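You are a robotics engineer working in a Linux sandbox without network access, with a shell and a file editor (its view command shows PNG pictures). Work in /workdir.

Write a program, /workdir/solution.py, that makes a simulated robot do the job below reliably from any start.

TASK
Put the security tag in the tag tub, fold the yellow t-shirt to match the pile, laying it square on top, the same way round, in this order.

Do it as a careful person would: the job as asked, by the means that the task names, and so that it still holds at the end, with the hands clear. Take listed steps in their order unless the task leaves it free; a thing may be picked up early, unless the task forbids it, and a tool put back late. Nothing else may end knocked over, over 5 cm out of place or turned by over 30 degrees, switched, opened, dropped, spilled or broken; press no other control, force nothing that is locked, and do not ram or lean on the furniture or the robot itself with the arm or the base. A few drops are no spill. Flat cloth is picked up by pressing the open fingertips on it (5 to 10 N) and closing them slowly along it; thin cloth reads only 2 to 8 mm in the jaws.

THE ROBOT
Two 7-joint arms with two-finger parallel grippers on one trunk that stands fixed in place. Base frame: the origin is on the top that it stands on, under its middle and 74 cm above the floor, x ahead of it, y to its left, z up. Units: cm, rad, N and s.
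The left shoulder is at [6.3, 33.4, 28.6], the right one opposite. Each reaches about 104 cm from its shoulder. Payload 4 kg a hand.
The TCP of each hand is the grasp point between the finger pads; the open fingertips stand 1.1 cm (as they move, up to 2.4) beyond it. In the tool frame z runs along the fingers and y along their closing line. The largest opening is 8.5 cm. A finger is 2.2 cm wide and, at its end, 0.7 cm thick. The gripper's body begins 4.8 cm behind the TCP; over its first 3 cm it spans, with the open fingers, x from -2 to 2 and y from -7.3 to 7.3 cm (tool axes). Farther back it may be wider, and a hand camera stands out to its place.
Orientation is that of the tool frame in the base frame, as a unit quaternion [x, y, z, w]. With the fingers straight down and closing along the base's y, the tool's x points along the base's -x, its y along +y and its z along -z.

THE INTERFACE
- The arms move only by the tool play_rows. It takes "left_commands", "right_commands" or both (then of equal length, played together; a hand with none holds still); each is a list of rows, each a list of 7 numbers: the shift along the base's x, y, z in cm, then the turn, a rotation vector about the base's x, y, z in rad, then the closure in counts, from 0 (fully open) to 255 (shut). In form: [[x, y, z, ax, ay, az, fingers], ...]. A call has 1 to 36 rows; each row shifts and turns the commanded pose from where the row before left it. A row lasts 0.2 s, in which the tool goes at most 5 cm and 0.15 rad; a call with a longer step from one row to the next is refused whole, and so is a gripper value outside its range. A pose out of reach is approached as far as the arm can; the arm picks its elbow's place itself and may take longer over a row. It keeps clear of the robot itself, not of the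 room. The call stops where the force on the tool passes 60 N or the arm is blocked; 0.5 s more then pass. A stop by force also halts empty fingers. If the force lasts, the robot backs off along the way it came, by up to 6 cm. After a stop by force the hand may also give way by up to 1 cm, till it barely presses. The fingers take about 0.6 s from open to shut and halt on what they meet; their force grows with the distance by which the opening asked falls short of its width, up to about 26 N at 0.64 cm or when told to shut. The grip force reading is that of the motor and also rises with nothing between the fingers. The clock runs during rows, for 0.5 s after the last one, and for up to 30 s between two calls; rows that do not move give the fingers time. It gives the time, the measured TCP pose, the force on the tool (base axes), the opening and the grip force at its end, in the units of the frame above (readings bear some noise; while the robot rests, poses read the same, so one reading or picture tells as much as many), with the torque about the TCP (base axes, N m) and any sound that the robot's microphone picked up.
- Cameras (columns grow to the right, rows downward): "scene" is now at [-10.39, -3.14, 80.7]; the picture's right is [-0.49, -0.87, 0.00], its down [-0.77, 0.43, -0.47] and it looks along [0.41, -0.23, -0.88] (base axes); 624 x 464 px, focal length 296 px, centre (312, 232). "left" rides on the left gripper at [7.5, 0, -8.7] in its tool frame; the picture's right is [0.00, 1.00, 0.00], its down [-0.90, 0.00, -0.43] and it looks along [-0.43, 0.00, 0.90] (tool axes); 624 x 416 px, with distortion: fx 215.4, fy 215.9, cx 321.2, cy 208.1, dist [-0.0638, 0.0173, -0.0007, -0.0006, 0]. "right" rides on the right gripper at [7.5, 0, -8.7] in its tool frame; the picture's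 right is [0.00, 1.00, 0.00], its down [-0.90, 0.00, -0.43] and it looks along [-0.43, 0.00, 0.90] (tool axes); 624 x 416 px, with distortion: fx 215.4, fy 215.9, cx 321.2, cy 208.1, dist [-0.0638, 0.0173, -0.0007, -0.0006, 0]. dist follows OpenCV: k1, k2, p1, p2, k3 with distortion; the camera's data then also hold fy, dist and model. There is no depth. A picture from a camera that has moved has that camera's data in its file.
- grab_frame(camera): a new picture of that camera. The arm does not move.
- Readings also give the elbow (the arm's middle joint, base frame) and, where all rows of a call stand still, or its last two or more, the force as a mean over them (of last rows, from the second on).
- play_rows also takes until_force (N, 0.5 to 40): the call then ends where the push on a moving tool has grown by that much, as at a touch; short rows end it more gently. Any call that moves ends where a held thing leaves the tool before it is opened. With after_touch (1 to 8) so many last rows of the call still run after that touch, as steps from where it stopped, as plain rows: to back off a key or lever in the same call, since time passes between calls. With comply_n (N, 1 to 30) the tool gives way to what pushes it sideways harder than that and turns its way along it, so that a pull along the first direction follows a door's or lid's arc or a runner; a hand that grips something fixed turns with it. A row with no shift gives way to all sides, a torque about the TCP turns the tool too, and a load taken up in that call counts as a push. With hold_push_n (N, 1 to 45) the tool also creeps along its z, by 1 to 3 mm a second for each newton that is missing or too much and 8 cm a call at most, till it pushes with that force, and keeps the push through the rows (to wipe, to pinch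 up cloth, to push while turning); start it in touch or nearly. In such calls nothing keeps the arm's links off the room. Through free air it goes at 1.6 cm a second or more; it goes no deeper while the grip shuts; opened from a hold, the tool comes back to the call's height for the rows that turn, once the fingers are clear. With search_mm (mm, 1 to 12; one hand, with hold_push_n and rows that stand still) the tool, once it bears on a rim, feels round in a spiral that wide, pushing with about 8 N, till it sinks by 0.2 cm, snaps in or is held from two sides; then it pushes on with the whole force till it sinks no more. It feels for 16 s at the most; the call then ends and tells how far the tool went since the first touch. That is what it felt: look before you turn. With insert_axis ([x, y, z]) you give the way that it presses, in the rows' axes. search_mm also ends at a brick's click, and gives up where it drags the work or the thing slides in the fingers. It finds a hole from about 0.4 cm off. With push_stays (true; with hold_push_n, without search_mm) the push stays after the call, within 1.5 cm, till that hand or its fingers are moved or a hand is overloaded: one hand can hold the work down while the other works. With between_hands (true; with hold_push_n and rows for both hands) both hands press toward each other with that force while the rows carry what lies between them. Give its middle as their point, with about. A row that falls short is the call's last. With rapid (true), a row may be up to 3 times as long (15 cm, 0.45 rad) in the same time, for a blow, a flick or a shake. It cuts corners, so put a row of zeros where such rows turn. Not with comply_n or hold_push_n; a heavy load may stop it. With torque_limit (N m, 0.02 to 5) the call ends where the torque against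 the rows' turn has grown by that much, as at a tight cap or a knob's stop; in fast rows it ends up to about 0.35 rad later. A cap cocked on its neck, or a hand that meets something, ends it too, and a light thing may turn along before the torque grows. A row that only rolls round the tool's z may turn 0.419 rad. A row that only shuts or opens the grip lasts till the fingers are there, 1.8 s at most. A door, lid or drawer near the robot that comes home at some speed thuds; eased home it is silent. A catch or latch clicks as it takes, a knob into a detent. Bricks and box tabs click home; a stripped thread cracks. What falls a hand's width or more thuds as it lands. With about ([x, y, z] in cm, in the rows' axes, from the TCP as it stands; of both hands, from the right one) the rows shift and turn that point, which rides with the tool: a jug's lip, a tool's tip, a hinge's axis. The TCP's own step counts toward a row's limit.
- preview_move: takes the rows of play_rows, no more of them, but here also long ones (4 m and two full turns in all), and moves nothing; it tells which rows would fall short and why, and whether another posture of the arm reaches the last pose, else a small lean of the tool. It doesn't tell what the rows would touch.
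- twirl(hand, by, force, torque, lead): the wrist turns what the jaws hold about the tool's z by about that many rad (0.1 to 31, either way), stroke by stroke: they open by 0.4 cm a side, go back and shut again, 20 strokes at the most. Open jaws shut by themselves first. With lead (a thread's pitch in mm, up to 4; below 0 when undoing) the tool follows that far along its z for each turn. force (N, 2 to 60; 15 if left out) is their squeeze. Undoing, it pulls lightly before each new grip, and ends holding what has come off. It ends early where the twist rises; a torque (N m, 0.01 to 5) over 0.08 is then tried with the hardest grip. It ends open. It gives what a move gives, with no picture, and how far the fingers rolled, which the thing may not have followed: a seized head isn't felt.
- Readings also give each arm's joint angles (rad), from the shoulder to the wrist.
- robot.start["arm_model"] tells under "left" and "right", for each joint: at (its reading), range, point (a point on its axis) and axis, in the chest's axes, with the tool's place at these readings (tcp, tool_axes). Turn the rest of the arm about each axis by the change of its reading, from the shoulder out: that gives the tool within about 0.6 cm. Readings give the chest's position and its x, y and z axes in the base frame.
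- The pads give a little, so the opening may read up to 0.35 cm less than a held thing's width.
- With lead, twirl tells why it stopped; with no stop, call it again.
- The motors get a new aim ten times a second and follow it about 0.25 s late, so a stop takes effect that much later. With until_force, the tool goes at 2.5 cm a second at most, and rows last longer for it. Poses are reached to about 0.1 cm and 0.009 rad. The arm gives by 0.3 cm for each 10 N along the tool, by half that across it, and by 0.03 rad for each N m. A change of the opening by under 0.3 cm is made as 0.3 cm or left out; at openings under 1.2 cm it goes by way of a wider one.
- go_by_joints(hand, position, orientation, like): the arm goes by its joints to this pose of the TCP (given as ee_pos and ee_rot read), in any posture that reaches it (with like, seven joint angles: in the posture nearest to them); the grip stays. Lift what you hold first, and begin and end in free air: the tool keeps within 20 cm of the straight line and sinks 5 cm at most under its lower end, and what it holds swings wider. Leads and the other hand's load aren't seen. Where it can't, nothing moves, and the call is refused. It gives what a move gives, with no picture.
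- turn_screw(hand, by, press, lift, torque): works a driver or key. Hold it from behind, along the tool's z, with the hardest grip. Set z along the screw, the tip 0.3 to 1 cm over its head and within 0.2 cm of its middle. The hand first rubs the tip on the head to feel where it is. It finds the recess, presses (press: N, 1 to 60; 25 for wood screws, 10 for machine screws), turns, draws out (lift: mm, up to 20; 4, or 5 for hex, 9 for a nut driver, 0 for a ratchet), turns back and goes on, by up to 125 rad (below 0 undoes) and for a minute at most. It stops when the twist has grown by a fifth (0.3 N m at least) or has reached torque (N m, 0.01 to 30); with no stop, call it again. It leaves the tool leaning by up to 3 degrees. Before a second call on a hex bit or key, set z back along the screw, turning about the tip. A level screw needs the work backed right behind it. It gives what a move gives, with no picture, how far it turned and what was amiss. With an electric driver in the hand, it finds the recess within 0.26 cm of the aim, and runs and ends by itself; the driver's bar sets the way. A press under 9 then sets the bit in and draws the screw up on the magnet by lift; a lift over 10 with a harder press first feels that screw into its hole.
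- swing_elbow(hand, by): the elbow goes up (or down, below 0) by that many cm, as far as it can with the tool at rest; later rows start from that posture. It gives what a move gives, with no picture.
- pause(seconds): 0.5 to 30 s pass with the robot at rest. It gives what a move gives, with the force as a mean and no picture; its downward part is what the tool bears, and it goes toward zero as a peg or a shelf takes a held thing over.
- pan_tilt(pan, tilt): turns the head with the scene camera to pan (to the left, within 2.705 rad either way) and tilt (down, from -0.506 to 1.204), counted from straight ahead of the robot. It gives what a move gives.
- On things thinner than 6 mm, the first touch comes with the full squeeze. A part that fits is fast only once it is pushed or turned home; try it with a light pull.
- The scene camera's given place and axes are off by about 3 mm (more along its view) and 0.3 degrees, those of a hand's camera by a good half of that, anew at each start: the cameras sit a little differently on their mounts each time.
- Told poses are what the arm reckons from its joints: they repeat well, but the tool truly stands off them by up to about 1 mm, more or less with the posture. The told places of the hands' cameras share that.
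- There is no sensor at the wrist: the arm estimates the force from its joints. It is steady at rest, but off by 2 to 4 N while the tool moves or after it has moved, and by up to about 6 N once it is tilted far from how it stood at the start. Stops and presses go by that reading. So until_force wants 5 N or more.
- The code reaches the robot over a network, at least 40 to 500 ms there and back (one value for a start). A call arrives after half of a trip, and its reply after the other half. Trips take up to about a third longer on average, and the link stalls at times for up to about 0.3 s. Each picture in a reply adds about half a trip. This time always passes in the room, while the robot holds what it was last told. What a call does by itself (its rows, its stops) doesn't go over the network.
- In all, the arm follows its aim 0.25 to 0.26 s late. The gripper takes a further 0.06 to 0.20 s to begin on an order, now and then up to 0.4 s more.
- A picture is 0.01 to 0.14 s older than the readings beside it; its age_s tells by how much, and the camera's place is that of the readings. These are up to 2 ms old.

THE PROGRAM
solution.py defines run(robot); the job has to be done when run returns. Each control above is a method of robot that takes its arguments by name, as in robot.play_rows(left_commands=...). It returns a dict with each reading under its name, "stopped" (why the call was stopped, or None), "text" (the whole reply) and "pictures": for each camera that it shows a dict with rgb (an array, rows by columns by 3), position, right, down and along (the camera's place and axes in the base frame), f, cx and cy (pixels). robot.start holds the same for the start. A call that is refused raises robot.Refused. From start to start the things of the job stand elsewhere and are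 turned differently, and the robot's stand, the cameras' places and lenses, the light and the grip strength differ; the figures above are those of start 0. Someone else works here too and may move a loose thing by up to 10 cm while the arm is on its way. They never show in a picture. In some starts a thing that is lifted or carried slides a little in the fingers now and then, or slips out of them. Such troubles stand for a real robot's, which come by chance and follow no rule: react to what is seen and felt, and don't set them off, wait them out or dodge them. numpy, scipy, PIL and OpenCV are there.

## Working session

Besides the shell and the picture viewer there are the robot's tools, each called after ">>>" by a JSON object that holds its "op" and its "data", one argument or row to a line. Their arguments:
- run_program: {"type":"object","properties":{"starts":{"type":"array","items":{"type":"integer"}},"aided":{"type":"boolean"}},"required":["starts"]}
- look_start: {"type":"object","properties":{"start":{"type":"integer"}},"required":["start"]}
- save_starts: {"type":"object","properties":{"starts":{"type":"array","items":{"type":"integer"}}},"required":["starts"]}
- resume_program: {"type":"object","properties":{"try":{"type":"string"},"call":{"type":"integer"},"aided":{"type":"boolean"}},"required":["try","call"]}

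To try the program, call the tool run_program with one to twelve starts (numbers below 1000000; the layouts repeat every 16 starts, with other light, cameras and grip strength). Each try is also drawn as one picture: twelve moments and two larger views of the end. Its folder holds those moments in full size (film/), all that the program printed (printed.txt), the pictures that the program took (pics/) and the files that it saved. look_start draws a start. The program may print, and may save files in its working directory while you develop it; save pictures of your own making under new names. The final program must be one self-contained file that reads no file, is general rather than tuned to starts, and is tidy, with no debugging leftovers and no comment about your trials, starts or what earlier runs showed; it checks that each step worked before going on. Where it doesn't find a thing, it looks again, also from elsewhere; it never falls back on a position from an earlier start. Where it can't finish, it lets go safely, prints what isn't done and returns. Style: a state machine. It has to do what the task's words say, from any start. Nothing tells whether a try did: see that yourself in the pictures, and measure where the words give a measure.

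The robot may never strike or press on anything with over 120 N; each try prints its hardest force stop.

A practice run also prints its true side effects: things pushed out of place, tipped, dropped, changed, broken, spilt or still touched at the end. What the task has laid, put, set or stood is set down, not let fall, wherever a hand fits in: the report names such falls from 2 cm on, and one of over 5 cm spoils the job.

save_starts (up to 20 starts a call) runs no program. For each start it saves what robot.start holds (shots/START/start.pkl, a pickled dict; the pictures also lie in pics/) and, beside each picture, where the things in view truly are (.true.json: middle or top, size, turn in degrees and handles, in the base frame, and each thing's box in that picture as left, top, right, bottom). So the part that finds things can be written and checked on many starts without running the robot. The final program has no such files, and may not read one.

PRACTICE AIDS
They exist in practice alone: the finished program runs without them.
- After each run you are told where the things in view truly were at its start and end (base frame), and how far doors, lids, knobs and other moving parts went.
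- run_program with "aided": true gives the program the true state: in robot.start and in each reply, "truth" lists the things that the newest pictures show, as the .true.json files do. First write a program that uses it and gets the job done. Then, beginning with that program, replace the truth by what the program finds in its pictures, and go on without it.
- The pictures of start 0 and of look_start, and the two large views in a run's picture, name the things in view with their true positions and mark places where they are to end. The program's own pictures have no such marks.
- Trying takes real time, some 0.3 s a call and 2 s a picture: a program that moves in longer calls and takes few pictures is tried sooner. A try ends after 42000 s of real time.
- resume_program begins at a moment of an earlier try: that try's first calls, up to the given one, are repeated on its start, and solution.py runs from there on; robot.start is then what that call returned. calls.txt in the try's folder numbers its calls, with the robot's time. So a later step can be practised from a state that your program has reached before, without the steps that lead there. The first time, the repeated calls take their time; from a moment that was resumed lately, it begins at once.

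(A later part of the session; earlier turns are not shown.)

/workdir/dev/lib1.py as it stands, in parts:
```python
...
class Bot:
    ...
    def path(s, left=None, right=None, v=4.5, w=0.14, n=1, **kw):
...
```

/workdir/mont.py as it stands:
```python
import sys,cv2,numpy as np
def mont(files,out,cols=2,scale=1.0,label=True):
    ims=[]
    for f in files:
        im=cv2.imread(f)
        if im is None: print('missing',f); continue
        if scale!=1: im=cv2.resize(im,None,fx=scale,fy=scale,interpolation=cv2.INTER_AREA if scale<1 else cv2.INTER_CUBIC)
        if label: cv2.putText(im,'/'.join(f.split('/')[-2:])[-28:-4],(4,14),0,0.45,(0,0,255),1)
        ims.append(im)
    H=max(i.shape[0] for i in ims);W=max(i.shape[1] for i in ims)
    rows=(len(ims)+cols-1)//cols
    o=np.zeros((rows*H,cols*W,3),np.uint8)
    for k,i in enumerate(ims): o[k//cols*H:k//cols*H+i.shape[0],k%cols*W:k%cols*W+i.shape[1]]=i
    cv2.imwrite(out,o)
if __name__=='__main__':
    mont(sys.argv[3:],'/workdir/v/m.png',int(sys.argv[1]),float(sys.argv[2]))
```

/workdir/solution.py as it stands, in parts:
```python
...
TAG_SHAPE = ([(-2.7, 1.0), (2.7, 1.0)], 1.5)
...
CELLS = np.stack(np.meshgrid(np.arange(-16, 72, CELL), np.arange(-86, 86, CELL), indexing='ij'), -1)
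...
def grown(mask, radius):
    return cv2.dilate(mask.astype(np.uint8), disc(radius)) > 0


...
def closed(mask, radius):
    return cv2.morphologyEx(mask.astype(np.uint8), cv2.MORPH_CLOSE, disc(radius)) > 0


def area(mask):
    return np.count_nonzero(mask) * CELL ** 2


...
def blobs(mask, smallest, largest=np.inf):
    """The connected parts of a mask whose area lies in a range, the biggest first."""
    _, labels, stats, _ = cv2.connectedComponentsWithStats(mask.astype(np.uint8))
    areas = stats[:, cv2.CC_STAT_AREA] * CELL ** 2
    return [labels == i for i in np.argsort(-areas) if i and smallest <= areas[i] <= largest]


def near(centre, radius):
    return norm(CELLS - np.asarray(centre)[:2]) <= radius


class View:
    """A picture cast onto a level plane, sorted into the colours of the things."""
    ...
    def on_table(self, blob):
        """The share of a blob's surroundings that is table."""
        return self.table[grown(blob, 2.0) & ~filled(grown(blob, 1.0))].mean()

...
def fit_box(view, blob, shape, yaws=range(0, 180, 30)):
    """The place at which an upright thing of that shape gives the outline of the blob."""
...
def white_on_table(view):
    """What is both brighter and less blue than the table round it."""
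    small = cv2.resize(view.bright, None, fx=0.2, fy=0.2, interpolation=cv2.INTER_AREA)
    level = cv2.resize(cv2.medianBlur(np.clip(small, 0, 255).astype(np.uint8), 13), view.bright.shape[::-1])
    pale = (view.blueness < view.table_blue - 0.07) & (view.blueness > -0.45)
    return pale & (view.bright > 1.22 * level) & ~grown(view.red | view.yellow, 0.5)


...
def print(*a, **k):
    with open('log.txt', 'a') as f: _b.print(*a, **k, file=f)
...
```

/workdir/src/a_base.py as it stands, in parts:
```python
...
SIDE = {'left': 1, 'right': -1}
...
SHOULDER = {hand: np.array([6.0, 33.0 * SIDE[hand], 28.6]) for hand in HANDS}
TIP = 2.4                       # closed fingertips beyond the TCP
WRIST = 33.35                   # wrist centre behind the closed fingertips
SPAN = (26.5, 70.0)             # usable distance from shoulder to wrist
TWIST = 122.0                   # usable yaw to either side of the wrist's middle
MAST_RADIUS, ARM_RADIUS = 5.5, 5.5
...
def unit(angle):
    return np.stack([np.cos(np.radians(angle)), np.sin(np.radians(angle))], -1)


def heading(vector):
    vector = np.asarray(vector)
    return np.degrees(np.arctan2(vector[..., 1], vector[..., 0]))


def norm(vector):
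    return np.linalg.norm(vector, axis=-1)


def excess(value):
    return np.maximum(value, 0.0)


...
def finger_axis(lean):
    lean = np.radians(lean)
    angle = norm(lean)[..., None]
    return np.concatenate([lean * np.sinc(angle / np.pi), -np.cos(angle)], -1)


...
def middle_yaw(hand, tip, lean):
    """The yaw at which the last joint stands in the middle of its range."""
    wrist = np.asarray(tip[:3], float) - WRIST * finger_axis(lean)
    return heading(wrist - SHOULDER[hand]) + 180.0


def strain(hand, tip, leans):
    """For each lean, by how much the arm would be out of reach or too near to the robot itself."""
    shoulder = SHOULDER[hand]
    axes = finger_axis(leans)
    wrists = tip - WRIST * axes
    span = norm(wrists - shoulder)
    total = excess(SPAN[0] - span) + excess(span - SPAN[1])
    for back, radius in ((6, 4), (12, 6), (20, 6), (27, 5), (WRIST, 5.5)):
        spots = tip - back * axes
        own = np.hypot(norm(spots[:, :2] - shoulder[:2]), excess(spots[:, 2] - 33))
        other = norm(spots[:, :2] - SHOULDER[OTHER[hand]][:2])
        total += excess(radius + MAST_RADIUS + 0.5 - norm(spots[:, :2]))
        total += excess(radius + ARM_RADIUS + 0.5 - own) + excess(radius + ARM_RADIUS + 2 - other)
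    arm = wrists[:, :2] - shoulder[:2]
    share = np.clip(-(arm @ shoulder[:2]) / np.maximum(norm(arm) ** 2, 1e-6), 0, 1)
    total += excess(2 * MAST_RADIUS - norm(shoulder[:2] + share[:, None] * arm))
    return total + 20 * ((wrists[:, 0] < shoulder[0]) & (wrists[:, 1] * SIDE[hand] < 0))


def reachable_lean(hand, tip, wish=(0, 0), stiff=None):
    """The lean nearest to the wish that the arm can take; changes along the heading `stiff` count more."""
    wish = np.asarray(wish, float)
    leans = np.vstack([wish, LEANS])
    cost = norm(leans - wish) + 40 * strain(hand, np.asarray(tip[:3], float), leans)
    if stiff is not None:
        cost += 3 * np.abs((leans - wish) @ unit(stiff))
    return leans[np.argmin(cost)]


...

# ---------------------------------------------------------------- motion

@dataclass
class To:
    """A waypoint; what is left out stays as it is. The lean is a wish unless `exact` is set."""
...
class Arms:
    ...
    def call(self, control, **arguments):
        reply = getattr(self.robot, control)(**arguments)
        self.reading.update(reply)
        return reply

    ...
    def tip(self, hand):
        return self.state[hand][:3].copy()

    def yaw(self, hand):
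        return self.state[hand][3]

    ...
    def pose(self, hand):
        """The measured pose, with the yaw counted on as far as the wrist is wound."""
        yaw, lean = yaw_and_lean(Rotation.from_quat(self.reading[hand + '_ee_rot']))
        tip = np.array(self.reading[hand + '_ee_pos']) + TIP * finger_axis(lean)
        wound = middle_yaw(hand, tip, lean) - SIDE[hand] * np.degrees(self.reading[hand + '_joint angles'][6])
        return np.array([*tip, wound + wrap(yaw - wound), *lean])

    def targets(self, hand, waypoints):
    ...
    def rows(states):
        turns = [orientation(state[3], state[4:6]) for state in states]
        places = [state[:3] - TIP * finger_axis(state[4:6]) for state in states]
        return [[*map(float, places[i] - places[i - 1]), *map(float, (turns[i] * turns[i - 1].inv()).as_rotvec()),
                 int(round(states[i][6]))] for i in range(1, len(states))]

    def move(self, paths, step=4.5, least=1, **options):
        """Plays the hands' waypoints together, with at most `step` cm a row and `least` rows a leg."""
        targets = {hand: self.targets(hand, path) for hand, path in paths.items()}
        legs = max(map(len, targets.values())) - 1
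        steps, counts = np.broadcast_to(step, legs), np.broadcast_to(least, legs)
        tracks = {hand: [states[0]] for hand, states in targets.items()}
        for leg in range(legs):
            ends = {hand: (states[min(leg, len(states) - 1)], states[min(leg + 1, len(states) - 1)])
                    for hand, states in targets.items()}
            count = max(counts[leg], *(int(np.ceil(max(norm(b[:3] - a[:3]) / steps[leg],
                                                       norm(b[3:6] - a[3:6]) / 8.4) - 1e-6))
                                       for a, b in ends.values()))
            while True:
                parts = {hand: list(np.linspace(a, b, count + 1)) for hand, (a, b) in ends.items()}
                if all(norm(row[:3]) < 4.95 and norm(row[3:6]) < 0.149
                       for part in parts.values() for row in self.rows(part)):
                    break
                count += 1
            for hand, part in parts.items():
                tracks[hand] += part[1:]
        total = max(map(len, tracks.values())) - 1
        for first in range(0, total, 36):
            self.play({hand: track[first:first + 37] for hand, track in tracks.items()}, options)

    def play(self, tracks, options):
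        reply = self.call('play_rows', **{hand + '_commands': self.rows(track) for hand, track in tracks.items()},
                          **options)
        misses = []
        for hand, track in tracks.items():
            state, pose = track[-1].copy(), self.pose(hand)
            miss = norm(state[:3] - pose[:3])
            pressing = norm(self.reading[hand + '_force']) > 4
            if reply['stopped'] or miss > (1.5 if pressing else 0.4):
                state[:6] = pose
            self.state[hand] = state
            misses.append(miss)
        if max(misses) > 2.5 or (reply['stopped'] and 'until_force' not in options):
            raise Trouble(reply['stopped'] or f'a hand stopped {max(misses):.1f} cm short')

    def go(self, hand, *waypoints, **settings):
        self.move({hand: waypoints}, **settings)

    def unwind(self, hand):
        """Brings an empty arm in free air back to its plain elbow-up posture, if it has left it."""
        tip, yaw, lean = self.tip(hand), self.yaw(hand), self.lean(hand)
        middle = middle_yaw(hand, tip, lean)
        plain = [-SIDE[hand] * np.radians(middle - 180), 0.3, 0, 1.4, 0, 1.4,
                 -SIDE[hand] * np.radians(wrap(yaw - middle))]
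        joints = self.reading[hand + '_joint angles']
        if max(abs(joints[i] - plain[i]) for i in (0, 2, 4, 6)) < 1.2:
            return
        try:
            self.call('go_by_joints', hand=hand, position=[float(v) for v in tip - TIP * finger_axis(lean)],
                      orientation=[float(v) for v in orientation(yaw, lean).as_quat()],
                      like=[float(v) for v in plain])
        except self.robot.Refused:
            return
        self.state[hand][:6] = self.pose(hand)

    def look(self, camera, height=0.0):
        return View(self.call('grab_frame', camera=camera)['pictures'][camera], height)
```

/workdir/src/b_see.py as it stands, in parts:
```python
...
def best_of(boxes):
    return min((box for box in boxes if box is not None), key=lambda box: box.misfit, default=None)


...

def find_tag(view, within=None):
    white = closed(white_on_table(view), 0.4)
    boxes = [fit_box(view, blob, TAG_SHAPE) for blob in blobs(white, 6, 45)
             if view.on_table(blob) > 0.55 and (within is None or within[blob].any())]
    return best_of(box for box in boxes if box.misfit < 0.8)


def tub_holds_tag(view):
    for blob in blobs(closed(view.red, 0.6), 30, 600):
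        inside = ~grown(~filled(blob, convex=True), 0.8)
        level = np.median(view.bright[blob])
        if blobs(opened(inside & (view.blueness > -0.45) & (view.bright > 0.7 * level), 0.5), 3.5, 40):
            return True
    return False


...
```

View /workdir/v/m.png

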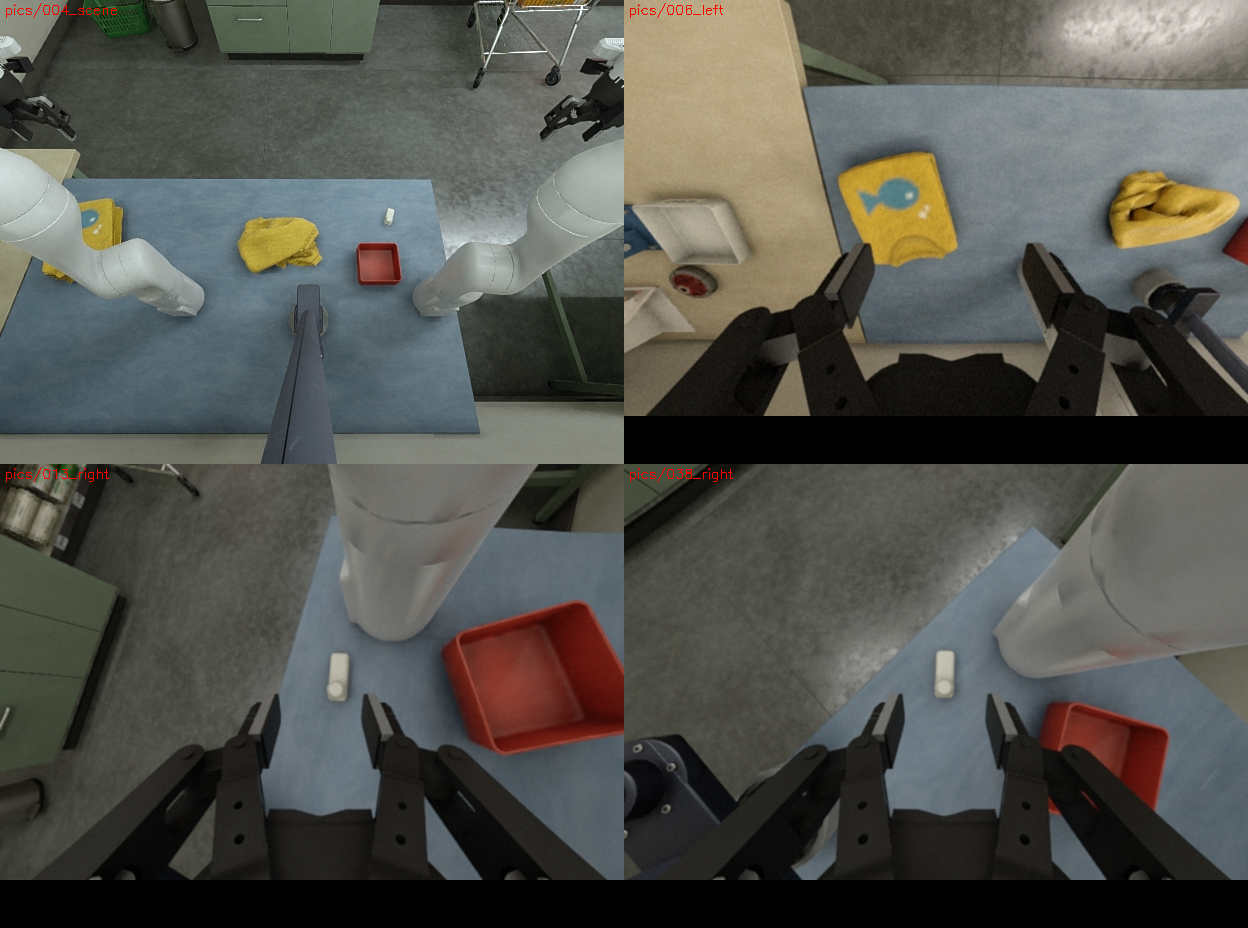

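```bash
cd /workdir && cat dev/t_see.py; cat > /tmp/t.py <<'EOF'
import sys,pickle; sys.path.insert(0,'/workdir')
from solution import *
import builtins
for f in ['runs/014_start7/p003_survey.pkl','runs/014_start7/p005_survey.pkl','runs/014_start2/p017_survey.pkl']:
    v=View(pickle.load(open(f,'rb')))
    white = closed(white_on_table(v), 0.4)
    for b in blobs(white,1,200):
        bx=fit_box(v,b,TAG_SHAPE); builtins.print(f[-26:],CELLS[b].mean(0).round(1),round(area(b),1),round(v.on_table(b),2),round(bx.misfit,2),v.rgb[b].mean(0).round(), v.rgb[grown(b,2)&~grown(b,1)].mean(0).round(), round(v.table_blue,2))
    m=near((30.9,-24.5),1); builtins.print(v.rgb[m].mean(0), v.blueness[m].mean())
EOF
python /tmp/t.py
```

```text
import sys, glob, json, pickle, numpy as np, time
sys.path.insert(0,'/workdir')
exec(open('src/a_base.py').read()+open('src/b_see.py').read())
def truth_of(T):
    out = {}
    for t in T:
        if 'centre' not in t: continue
        n = t['name']
        if 'folded' in n:
            if 'pile' not in out or t['centre'][2] > out['pile']['centre'][2]: out['pile'] = t
        elif n == 'security tag': out['tag'] = t
        elif n == 'tag tub': out['tub'] = t
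    return out
def rep(name, view, T, G):
    s = name.ljust(22)
    for k, f, m, o in (('tag', find_tag, 180, 0), ('tub', find_tub, 90, 0), ('pile', find_pile, 360, 90)):
        b = f(view); t = G.get(k)
        if b is None: s += f' | {k} ' + ('MISSING' if k in T else '-').ljust(26); continue
        if t is None: s += f' | {k} ?? {b.centre.round(1)}'.ljust(33); continue
        d = b.centre - t['centre'][:2]; dy = (b.yaw - t['yaw'] - o + m/2) % m - m/2
        s += f' | {k} {d[0]:5.1f} {d[1]:5.1f} {dy:5.0f} m{b.misfit:4.2f} ' + ('!!' if norm(d) > 2 else '  ')
    print(s)
if __name__ == '__main__':
    if sys.argv[1] == 'shots':
        for k in sys.argv[3:]:
            st = pickle.load(open(f'shots/{k}/start.pkl','rb'))
            G = truth_of(sum((json.load(open(f))['things'] for f in glob.glob(f'shots/{k}/pics/*.true.json')), []))
            for cam in sys.argv[2].split(','):
                T = truth_of(json.load(open(f'shots/{k}/pics/000_{cam}.true.json'))['things'])
                rep(f'{k} {cam}', View(st['pictures'][cam]), T, G)
    else:
        for f in sys.argv[1:]:
            p = pickle.load(open(f,'rb')); T = truth_of(p['truth']); v = View(p); rep(f[5:-4], v, T, T); 
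            if 'tub' in f: print('    holds', tub_holds_tag(v))
014_start7/p003_survey.pkl [ 7.1 32.9] 46.4 0.63 3.49 [142. 151. 150.] [105. 119. 124.] 0.21
014_start7/p003_survey.pkl [ -4.  -66.5] 36.2 0.0 5.85 [55. 65. 50.] [34. 39. 30.] 0.21
014_start7/p003_survey.pkl [ 5.8 82.1] 35.8 0.49 2.65 [135. 133. 107.] [64. 73. 73.] 0.21
014_start7/p003_survey.pkl [ 21.9 -40.6] 26.6 0.37 1.39 [182. 193. 194.] [137. 149. 152.] 0.21
014_start7/p003_survey.pkl [ -6.  -78.4] 20.9 0.0 3.93 [31. 34. 26.] [17. 19. 14.] 0.21
014_start7/p003_survey.pkl [54.8 80.6] 20.2 0.0 0.59 [148. 147. 121.] [102. 104.  88.] 0.21
014_start7/p003_survey.pkl [  6.6 -43.3] 11.1 0.0 0.48 [150. 158. 151.] [100. 106.  99.] 0.21
014_start7/p003_survey.pkl [ 31.6 -23.9] 10.0 1.0 0.68 [195. 207. 199.] [123. 145. 157.] 0.21
014_start7/p003_survey.pkl [22.7 49.8] 7.6 0.56 0.5 [169. 179. 178.] [132. 147. 151.] 0.21
014_start7/p003_survey.pkl [  7.3 -60.9] 7.4 0.0 0.79 [86. 93. 88.] [74. 81. 72.] 0.21
014_start7/p003_survey.pkl [  6.9 -82.8] 7.0 0.0 0.97 [70. 76. 69.] [51. 56. 50.] 0.21
014_start7/p003_survey.pkl [61.7 83.8] 5.2 0.0 1.4 [94. 98. 93.] [58. 61. 54.] 0.21
014_start7/p003_survey.pkl [-15.1 -73.5] 4.9 0.0 1.3 [31. 38. 26.] [17. 20. 15.] 0.21
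014_start7/p003_survey.pkl [  7.9 -70.4] 3.8 0.0 1.6 [92. 99. 93.] [75. 81. 75.] 0.21
014_start7/p003_survey.pkl [  8.4 -55.9] 3.5 0.0 0.77 [138. 144. 135.] [110. 116. 110.] 0.21
014_start7/p003_survey.pkl [ 6.  44.5] 2.9 0.41 1.38 [132. 139. 131.] [100. 110. 109.] 0.21
014_start7/p003_survey.pkl [ 70.8 -83.3] 2.0 0.0 1.94 [112. 114. 108.] [76. 77. 73.] 0.21
014_start7/p003_survey.pkl [ 25.6 -62.5] 1.8 0.0 2.03 [161. 170. 170.] [140. 148. 146.] 0.21
014_start7/p003_survey.pkl [ 22.6 -57.2] 1.7 0.0 2.06 [194. 205. 206.] [158. 166. 164.] 0.21
014_start7/p003_survey.pkl [ 23.8 -60.1] 1.6 0.0 2.09 [178. 188. 189.] [147. 156. 154.] 0.21
014_start7/p003_survey.pkl [37.4 65.3] 1.4 0.56 0.92 [136. 137. 109.] [131. 135. 103.] 0.21
014_start7/p003_survey.pkl [29.8  1.7] 1.4 0.54 0.81 [161. 160. 123.] [147. 152. 119.] 0.21
014_start7/p003_survey.pkl [  3.5 -38.5] 1.2 0.18 2.04 [145. 153. 148.] [ 96. 105. 102.] 0.21
[177.6374  192.25243 189.12625] 0.0750628
014_start7/p005_survey.pkl [ 1.1 24.9] 30.9 0.15 2.2 [77. 71. 63.] [32. 31. 28.] 0.11
014_start7/p005_survey.pkl [-6.8 30.9] 29.3 0.48 6.29 [102. 100.  93.] [57. 60. 59.] 0.11
014_start7/p005_survey.pkl [ 0.4 82.8] 29.2 0.0 2.1 [79. 73. 64.] [37. 34. 28.] 0.11
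014_start7/p005_survey.pkl [-7.5 -3.5] 20.3 0.18 2.68 [71. 69. 64.] [43. 43. 40.] 0.11
014_start7/p005_survey.pkl [ 6.9 83. ] 13.0 0.12 1.13 [150. 136. 105.] [94. 87. 72.] 0.11
014_start7/p005_survey.pkl [-10.5 -10.6] 10.6 0.15 1.22 [36. 36. 34.] [24. 25. 24.] 0.11
014_start7/p005_survey.pkl [19.4 -9.5] 6.5 0.49 1.83 [165. 156. 127.] [147. 138. 106.] 0.11
014_start7/p005_survey.pkl [-14.5  80.6] 6.2 0.44 1.56 [110.  99.  76.] [57. 60. 60.] 0.11
014_start7/p005_survey.pkl [-10.9 -17.1] 4.8 0.06 1.9 [52. 50. 49.] [36. 35. 36.] 0.11
014_start7/p005_survey.pkl [-10.4  18.5] 1.8 0.0 2.27 [27. 23. 20.] [20. 18. 15.] 0.11
014_start7/p005_survey.pkl [11.2 10.7] 1.4 0.51 1.92 [158. 147. 117.] [149. 140. 107.] 0.11
014_start7/p005_survey.pkl [ -5.1 -17.6] 1.0 0.04 3.16 [80. 77. 77.] [41. 38. 38.] 0.11
[0. 0. 0.] 0.0
014_start2/p017_survey.pkl [ 2.8 70.7] 34.8 0.0 5.22 [64. 71. 55.] [42. 45. 35.] 0.18
014_start2/p017_survey.pkl [  4.3 -31.9] 29.1 0.62 2.29 [111. 114. 108.] [82. 91. 90.] 0.18
014_start2/p017_survey.pkl [11.9 65.4] 23.0 0.0 8.73 [120. 122. 112.] [75. 76. 68.] 0.18
014_start2/p017_survey.pkl [21.  49.2] 13.1 0.12 0.44 [135. 137. 126.] [90. 92. 85.] 0.18
014_start2/p017_survey.pkl [ 0.5 22.6] 13.0 1.0 0.2 [150. 152. 137.] [ 88. 101. 106.] 0.18
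014_start2/p017_survey.pkl [ 6. 45.] 9.8 0.14 0.53 [141. 143. 134.] [92. 96. 89.] 0.18
014_start2/p017_survey.pkl [20.3 58.3] 8.3 0.0 0.88 [141. 143. 132.] [97. 98. 89.] 0.18
014_start2/p017_survey.pkl [  5.3 -43.4] 5.1 0.4 1.16 [133. 135. 126.] [103. 110. 106.] 0.18
014_start2/p017_survey.pkl [  6.6 -56.2] 4.8 0.51 0.67 [124. 127. 119.] [106. 114. 112.] 0.18
014_start2/p017_survey.pkl [-0.8 -4.2] 3.0 0.8 1.23 [91. 93. 87.] [64. 70. 71.] 0.18
014_start2/p017_survey.pkl [ 57.6 -75.3] 2.8 0.32 1.61 [103.  97.  72.] [84. 84. 69.] 0.18
014_start2/p017_survey.pkl [47.3 83.9] 2.7 0.0 1.22 [139. 140. 128.] [111. 111.  97.] 0.18
014_start2/p017_survey.pkl [-1.5  4.7] 2.6 0.9 0.99 [88. 91. 86.] [68. 75. 78.] 0.18
014_start2/p017_survey.pkl [ 2.6 34.7] 2.6 0.31 1.48 [126. 129. 121.] [ 99. 105. 101.] 0.18
014_start2/p017_survey.pkl [ 2.8 85.3] 2.0 0.0 2.06 [60. 62. 54.] [51. 53. 45.] 0.18
014_start2/p017_survey.pkl [ 2.8 39.8] 1.7 0.45 1.85 [132. 136. 130.] [100. 108. 107.] 0.18
014_start2/p017_survey.pkl [ 46.5 -84.9] 1.4 0.0 1.99 [148. 148. 135.] [123. 119. 100.] 0.18
014_start2/p017_survey.pkl [  2.6 -39.5] 1.4 0.45 2.04 [121. 126. 119.] [ 95. 102. 100.] 0.18
014_start2/p017_survey.pkl [37.5 72.4] 1.0 0.0 1.7 [115. 117. 106.] [101. 101.  88.] 0.18
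[69.82849  81.98918  85.235916] 0.1963284
```

```bash
cd /workdir && python mont.py 4 0.62 runs/014_start{0,1,2,3,4,5,6,8,9,10,11}/pics/00[45]_scene.png 2>&1 | head -0; ls runs/014_start*/pics/00[3-6]_scene.png | wc -l; python mont.py 4 0.62 $(ls runs/014_start*/pics/00[3-6]_scene.png)
```

```text
12
```

View /workdir/v/m.png

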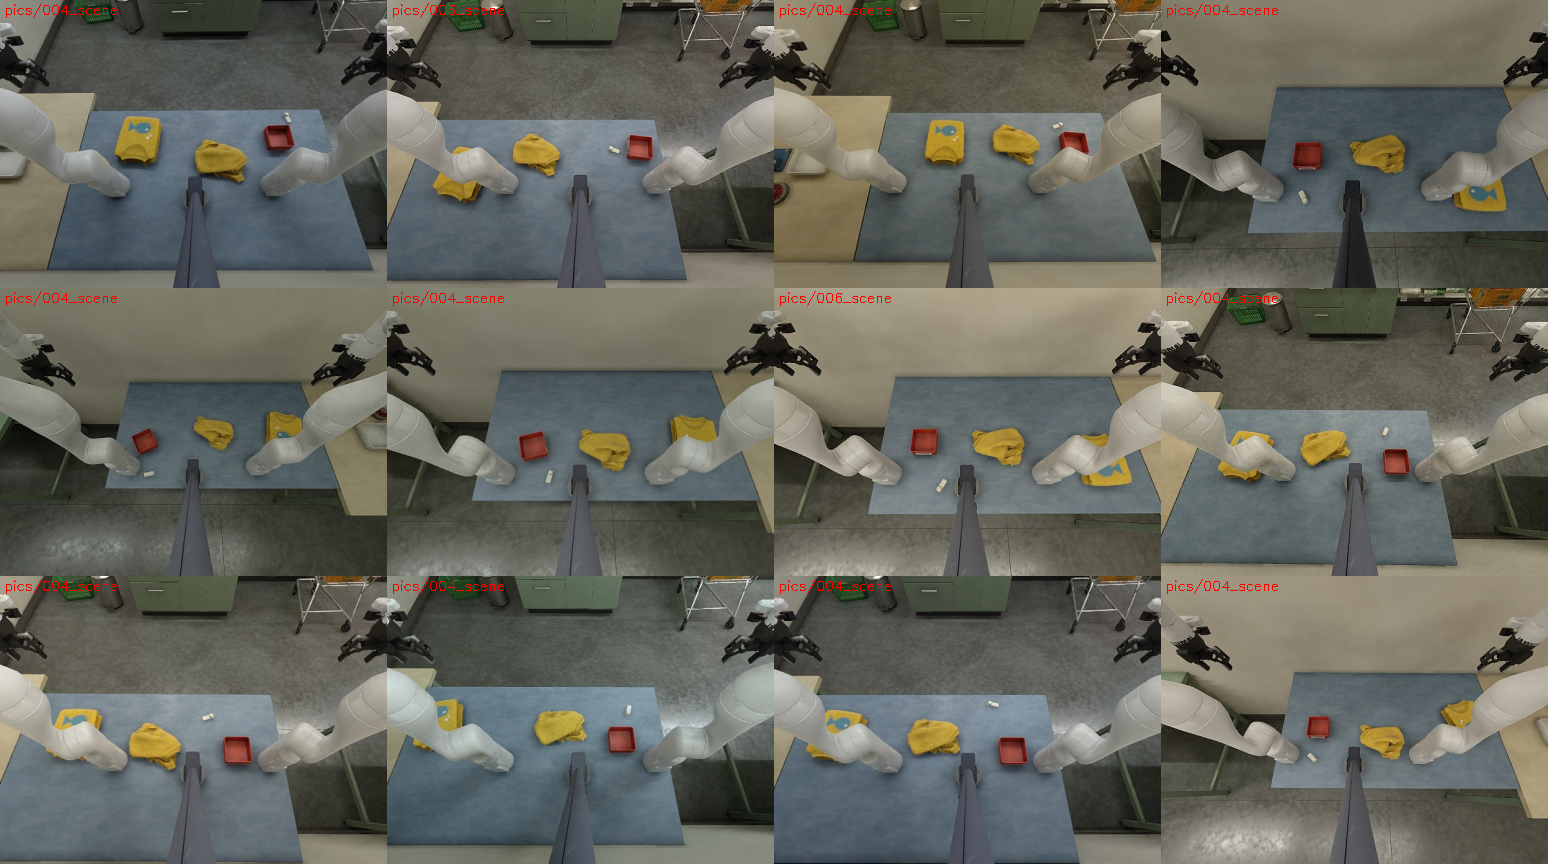

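```bash
cd /workdir && python - <<'EOF'
import re
p='src/a_base.py'; s=open(p).read()
s=s.replace("""SPAN = (26.5, 70.0)             # usable distance from shoulder to wrist
""","""UPPER_ARM, FOREARM = 42.1, 31.4
SPAN = (26.5, 70.0)             # usable distance from shoulder to wrist
CAMERA = (7.5, 0.0, -11.1)      # a hand's camera, from the closed fingertips
""")
s=s.replace('''def strain(hand, tip, leans):
    """For each lean, by how much the arm would be out of reach or too near to the robot itself."""''','''def strain(hand, tip, leans, roomy=False):
    """For each lean, by how much the arm would be out of reach or too near to the robot itself.

    With `roomy` the upper arm also keeps from standing upright, where the arm may change its posture.
    """''')
s=s.replace("""    total = excess(SPAN[0] - span) + excess(span - SPAN[1])
""","""    total = excess(SPAN[0] - span) + excess(span - SPAN[1])
    if roomy:
        total += excess(FOREARM + 5 - norm(wrists - shoulder - (0, 0, UPPER_ARM)))
""")
s=s.replace("def reachable_lean(hand, tip, wish=(0, 0), stiff=None):","def reachable_lean(hand, tip, wish=(0, 0), stiff=None, roomy=False):")
s=s.replace("strain(hand, np.asarray(tip[:3], float), leans)","strain(hand, np.asarray(tip[:3], float), leans, roomy)")
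s=s.replace('''# ---------------------------------------------------------------- motion
''','''def doorway(state):
    """The nearest state in front of the mast and the arms' bases, where a hand has room to turn."""
    state = state.copy()
    if state[0] < 22:
        y = state[1]
        state[:2] = 24, np.clip(y, -18, 18) if abs(y) < 33 else np.sign(y) * max(abs(y), 56)
    return state


def route(hand, start, end):
    """States that lead over the things, on an arc round the shoulder."""
    lifted = [np.array([*state[:2], max(state[2], 15), *state[3:]]) for state in (start, end)]
    if norm(end[:2] - start[:2]) < 12 and abs(end[3] - start[3]) < 20:
        return [start, lifted[0], *[lifted[1]] * 6, end]
    pivot = SHOULDER[hand][:2]
    first, last = map(doorway, lifted)
    polar = np.array([(norm(state[:2] - pivot), heading(state[:2] - pivot)) for state in (first, last)])
    arc = []
    for share in np.linspace(0, 1, 5):
        state = first + share * (last - first)
        radius, bearing = polar[0] + share * (polar[1] - polar[0])
        bulge = min(1.0, norm(last[:2] - first[:2]) * min(share, 1 - share) / 12)
        state[:2] = pivot + (radius + bulge * (np.clip(radius, 40, 46) - radius)) * unit(bearing)
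        state[4:6] = reachable_lean(hand, state, state[4:6], roomy=True)
        middle = middle_yaw(hand, state, state[4:6])
        state[3] = middle + np.clip(state[3] - middle, -TWIST - 20, TWIST + 20)
        arc.append(state)
    return [start, lifted[0], *arc, lifted[1], end]


# ---------------------------------------------------------------- motion
''')
old=s[s.index("    def move(self, paths"):s.index("    def play(self, tracks")]
new='''    def move(self, paths, **settings):
        """Plays the hands' waypoints together."""
        self.follow({hand: self.targets(hand, path) for hand, path in paths.items()}, **settings)

    def follow(self, targets, step=4.5, least=1, **options):
        """Plays the hands' states together, with at most `step` cm a row and at least `least` rows a leg."""
        legs = max(map(len, targets.values())) - 1
        steps, counts = np.broadcast_to(step, legs), np.broadcast_to(least, legs)
        tracks = {hand: [states[0]] for hand, states in targets.items()}
        for leg in range(legs):
            ends = {hand: (states[min(leg, len(states) - 1)], states[min(leg + 1, len(states) - 1)])
                    for hand, states in targets.items()}
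            count = max(counts[leg], *(int(np.ceil(max(norm(b[:3] - a[:3]) / steps[leg], norm(b[3:6] - a[3:6]) / 8.4,
                                                       abs(b[6] - a[6]) / 255) - 1e-6))
                                       for a, b in ends.values()))
            while count:
                parts = {hand: list(np.linspace(a, b, count + 1)) for hand, (a, b) in ends.items()}
                if all(norm(row[:3]) < 4.95 and norm(row[3:6]) < 0.149
                       for part in parts.values() for row in self.rows(part)):
                    for hand, part in parts.items():
                        tracks[hand] += part[1:]
                    break
                count += 1
        total = max(map(len, tracks.values())) - 1
        for first in range(0, total, 36):
            self.play({hand: track[first:first + 37] for hand, track in tracks.items()}, options)

'''
s=s.replace(old,new)
old=s[s.index("    def unwind(self, hand)"):s.index("    def look(self, camera")]
new='''    def travel(self, goals):
        """Takes hands through free air to their goals, and leaves the arms in the plain elbow-up posture."""
        routes = {hand: route(hand, *self.targets(hand, [goal])) for hand, goal in goals.items()}
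        try:
            self.follow(routes, step=4.9, least=0)
        except Trouble as trouble:
            print(f'going by the joints, since {trouble}')
        for hand, states in routes.items():
            self.settle(hand, states[-1])

    def settle(self, hand, state):
        """Goes to a state by the joints, unless the arm stands there in the plain posture."""
        middle = middle_yaw(hand, state, state[4:6])
        plain = -SIDE[hand] * np.radians([middle - 180, 0, 0, 0, 0, 0, state[3] - middle]) + (0, 0.4, 0, 1.6, 0, 1.1, 0)
        joints = self.reading[hand + '_joint angles']
        arrived = norm(self.tip(hand) - state[:3]) < 1.5 and abs(self.yaw(hand) - state[3]) < 5
        if arrived and max(abs(joints[i] - plain[i]) for i in (0, 2)) < 1.5 and abs(joints[4]) < 2.0:
            return
        if not arrived and self.tip(hand)[2] < 12:
            self.go(hand, To(z=15, exact=True))
        try:
            self.call('go_by_joints', hand=hand, like=[float(v) for v in plain],
                      position=[float(v) for v in state[:3] - TIP * finger_axis(state[4:6])],
                      orientation=[float(v) for v in orientation(state[3], state[4:6]).as_quat()])
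        except self.robot.Refused:
            if not arrived:
                raise
        self.state[hand][:6] = self.pose(hand)

'''
s=s.replace(old,new)
open(p,'w').write(s)

p='src/b_see.py'; s=open(p).read()
old=s[s.index("def find_tag(view"):s.index("def tub_holds_tag")]
new='''def find_tag(view, within=None):
    """The white blob that is most like the tag: of its outline, bright, and with table all round it."""
    boxes = []
    for blob in blobs(closed(white_on_table(view), 0.4), 6, 45):
        if within is None or within[blob].any():
            contrast = view.bright[blob].mean() / view.bright[grown(blob, 2.0) & ~grown(blob, 1.0)].mean()
            box = fit_box(view, blob, TAG_SHAPE)
            box.misfit += 2 * (1 - view.on_table(blob)) + 2 * excess(1.5 - contrast)
            boxes.append(box)
    return best_of(box for box in boxes if box.misfit < 1.6)


'''
s=s.replace(old,new)
open(p,'w').write(s)
EOF
python dev/t_see.py runs/014_start*/p*survey.pkl runs/014_start*/p*take_tag.pkl 2>&1 | cut -c1-130 | grep -v "start7/p0[1-9]"
```

```text
014_start0/p003_survey | tag   0.6  -1.1    -1 m0.61    | tub   0.1  -0.9    -2 m0.35    | pile  -0.8  -0.9     0 m0.43   
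014_start1/p004_survey | tag   0.2  -0.1    -8 m0.54    | tub  -0.0  -0.0     0 m0.24    | pile MISSING                   
014_start1/p006_survey | tag -33.9  97.4   -83 m1.52 !! | tub MISSING                    | pile   0.9   0.1     1 m0.74   
014_start10/p003_survey | tag   0.1   0.0    -1 m0.47    | tub   0.1  -0.0     5 m1.08    | pile ?? [25.1 10.6]           
014_start11/p003_survey | tag  -0.6   0.5    -1 m0.26    | tub ?? [19.2 19.6]             | pile MISSING                   
014_start11/p005_survey | tag  -0.8  -0.5    -2 m0.86    | tub ?? [19.9 18.8]             | pile MISSING                   
014_start11/p008_survey | tag MISSING                    | tub -                          | pile   0.7  -0.1     0 m0.44   
014_start2/p003_survey | tag  -0.6   0.1     1 m0.26    | tub  -0.5   0.1    -1 m0.24    | pile MISSING                   
014_start2/p005_survey | tag MISSING                    | tub  -0.0  -0.1    -0 m0.32    | pile MISSING                   
014_start2/p008_survey | tag  -0.8   0.6   -21 m1.44    | tub MISSING                    | pile   0.5  -0.1     1 m0.22   
014_start2/p017_survey | tag  -0.6   0.2     2 m0.20    | tub  -0.5   0.1    -1 m0.25    | pile MISSING                   
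014_start2/p019_survey | tag MISSING                    | tub  -0.0  -0.1     0 m0.33    | pile MISSING                   
014_start2/p022_survey | tag MISSING                    | tub MISSING                    | pile MISSING                   
014_start2/p025_survey | tag  -0.4  -0.2   -13 m0.94    | tub  -0.1  -0.4     0 m0.29    | pile MISSING                   
014_start2/p028_survey | tag  -0.8   0.3   -18 m1.18    | tub  -0.2   0.1     0 m0.32    | pile ?? [ 25.9 -51.2]         
014_start3/p003_survey | tag  -0.4   0.2    -1 m0.27    | tub ?? [17.5 21.2]             | pile MISSING                   
014_start3/p005_survey | tag  -0.7  -0.5   -16 m0.75    | tub ?? [17.5 20.7]             | pile MISSING                   
014_start3/p008_survey | tag MISSING                    | tub -                          | pile   0.7  -0.3     1 m0.25   
014_start4/p004_survey | tag  -0.1   0.2     1 m0.18    | tub ?? [19.8 19.4]             | pile MISSING                   
014_start4/p006_survey | tag  -0.0   0.0    14 m0.72    | tub ?? [20.2 19.4]             | pile MISSING                   
014_start4/p009_survey | tag MISSING                    | tub ?? [19.   8.9]             | pile   0.9   0.1     1 m0.56   
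014_start5/p003_survey | tag  -0.2  -0.7    -3 m0.85    | tub ?? [  9.4 -19.5]           | pile MISSING                   
014_start5/p005_survey | tag MISSING                    | tub ?? [ 10.1 -13.5]           | pile   0.7   0.1     3 m0.66   
014_start6/p003_survey | tag   0.5   0.2    -1 m0.32    | tub ?? [ 10.3 -18.9]           | pile MISSING                   
014_start6/p005_survey | tag MISSING                    | tub ?? [ 10.1 -12.6]           | pile   0.7   0.3     3 m0.58   
014_start7/p003_survey | tag   0.2   0.8     8 m0.68    | tub ?? [ 15.1 -18.1]           | pile MISSING                   
014_start7/p005_survey | tag MISSING                    | tub ?? [14.1 -8.5]             | pile   0.5  -0.3     0 m0.52   
014_start8/p003_survey | tag   0.1  -0.3    -6 m0.56    | tub ?? [ 10.  -19.4]           | pile MISSING                   
014_start8/p005_survey | tag MISSING                    | tub ?? [  9.9 -12.8]           | pile   0.8  -0.2     2 m0.65   
014_start9/p003_survey | tag   0.3   0.1    -1 m0.30    | tub ?? [20.2 19.1]             | pile MISSING                   
014_start9/p005_survey | tag  -0.6  -0.2    -4 m1.13    | tub ?? [19.9 19.1]             | pile MISSING                   
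014_start9/p008_survey | tag MISSING                    | tub ?? [20.2 11. ]             | pile   0.6  -0.1    -0 m0.22   
014_start0/p005_take_tag | tag  -0.0   0.0     0 m0.28    | tub   1.8   0.4   -12 m2.41    | pile MISSING                   
014_start1/p009_take_tag | tag   0.1  -0.1    -0 m0.28    | tub   0.2   0.1    -0 m0.80    | pile -                         
014_start10/p005_take_tag | tag  -0.1  -0.0     1 m0.26    | tub  -0.2  -0.0     1 m0.11    | pile -                         
014_start2/p011_take_tag | tag  -0.0   0.1    -1 m0.26    | tub  -0.2   0.2    -1 m0.45    | pile -                         
014_start2/p031_take_tag | tag  -0.1   0.1    -0 m0.23    | tub  -0.7   1.5     1 m1.63    | pile -                         
014_start3/p011_take_tag | tag  -0.0   0.2     1 m0.23    | tub  -4.4   1.9   -25 m3.95 !! | pile -                         
014_start5/p008_take_tag | tag   0.2   0.1     1 m0.25    | tub   1.3   4.5    40 m3.74 !! | pile -                         
014_start6/p008_take_tag | tag   0.3  -0.0     1 m0.24    | tub   0.1  -0.0    -1 m0.36    | pile -                         
014_start7/p008_take_tag | tag MISSING                    | tub -                          | pile MISSING                   
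014_start8/p008_take_tag | tag  -0.1   0.0    -0 m0.27    | tub   3.0   1.4    -0 m2.69 !! | pile -                         
```

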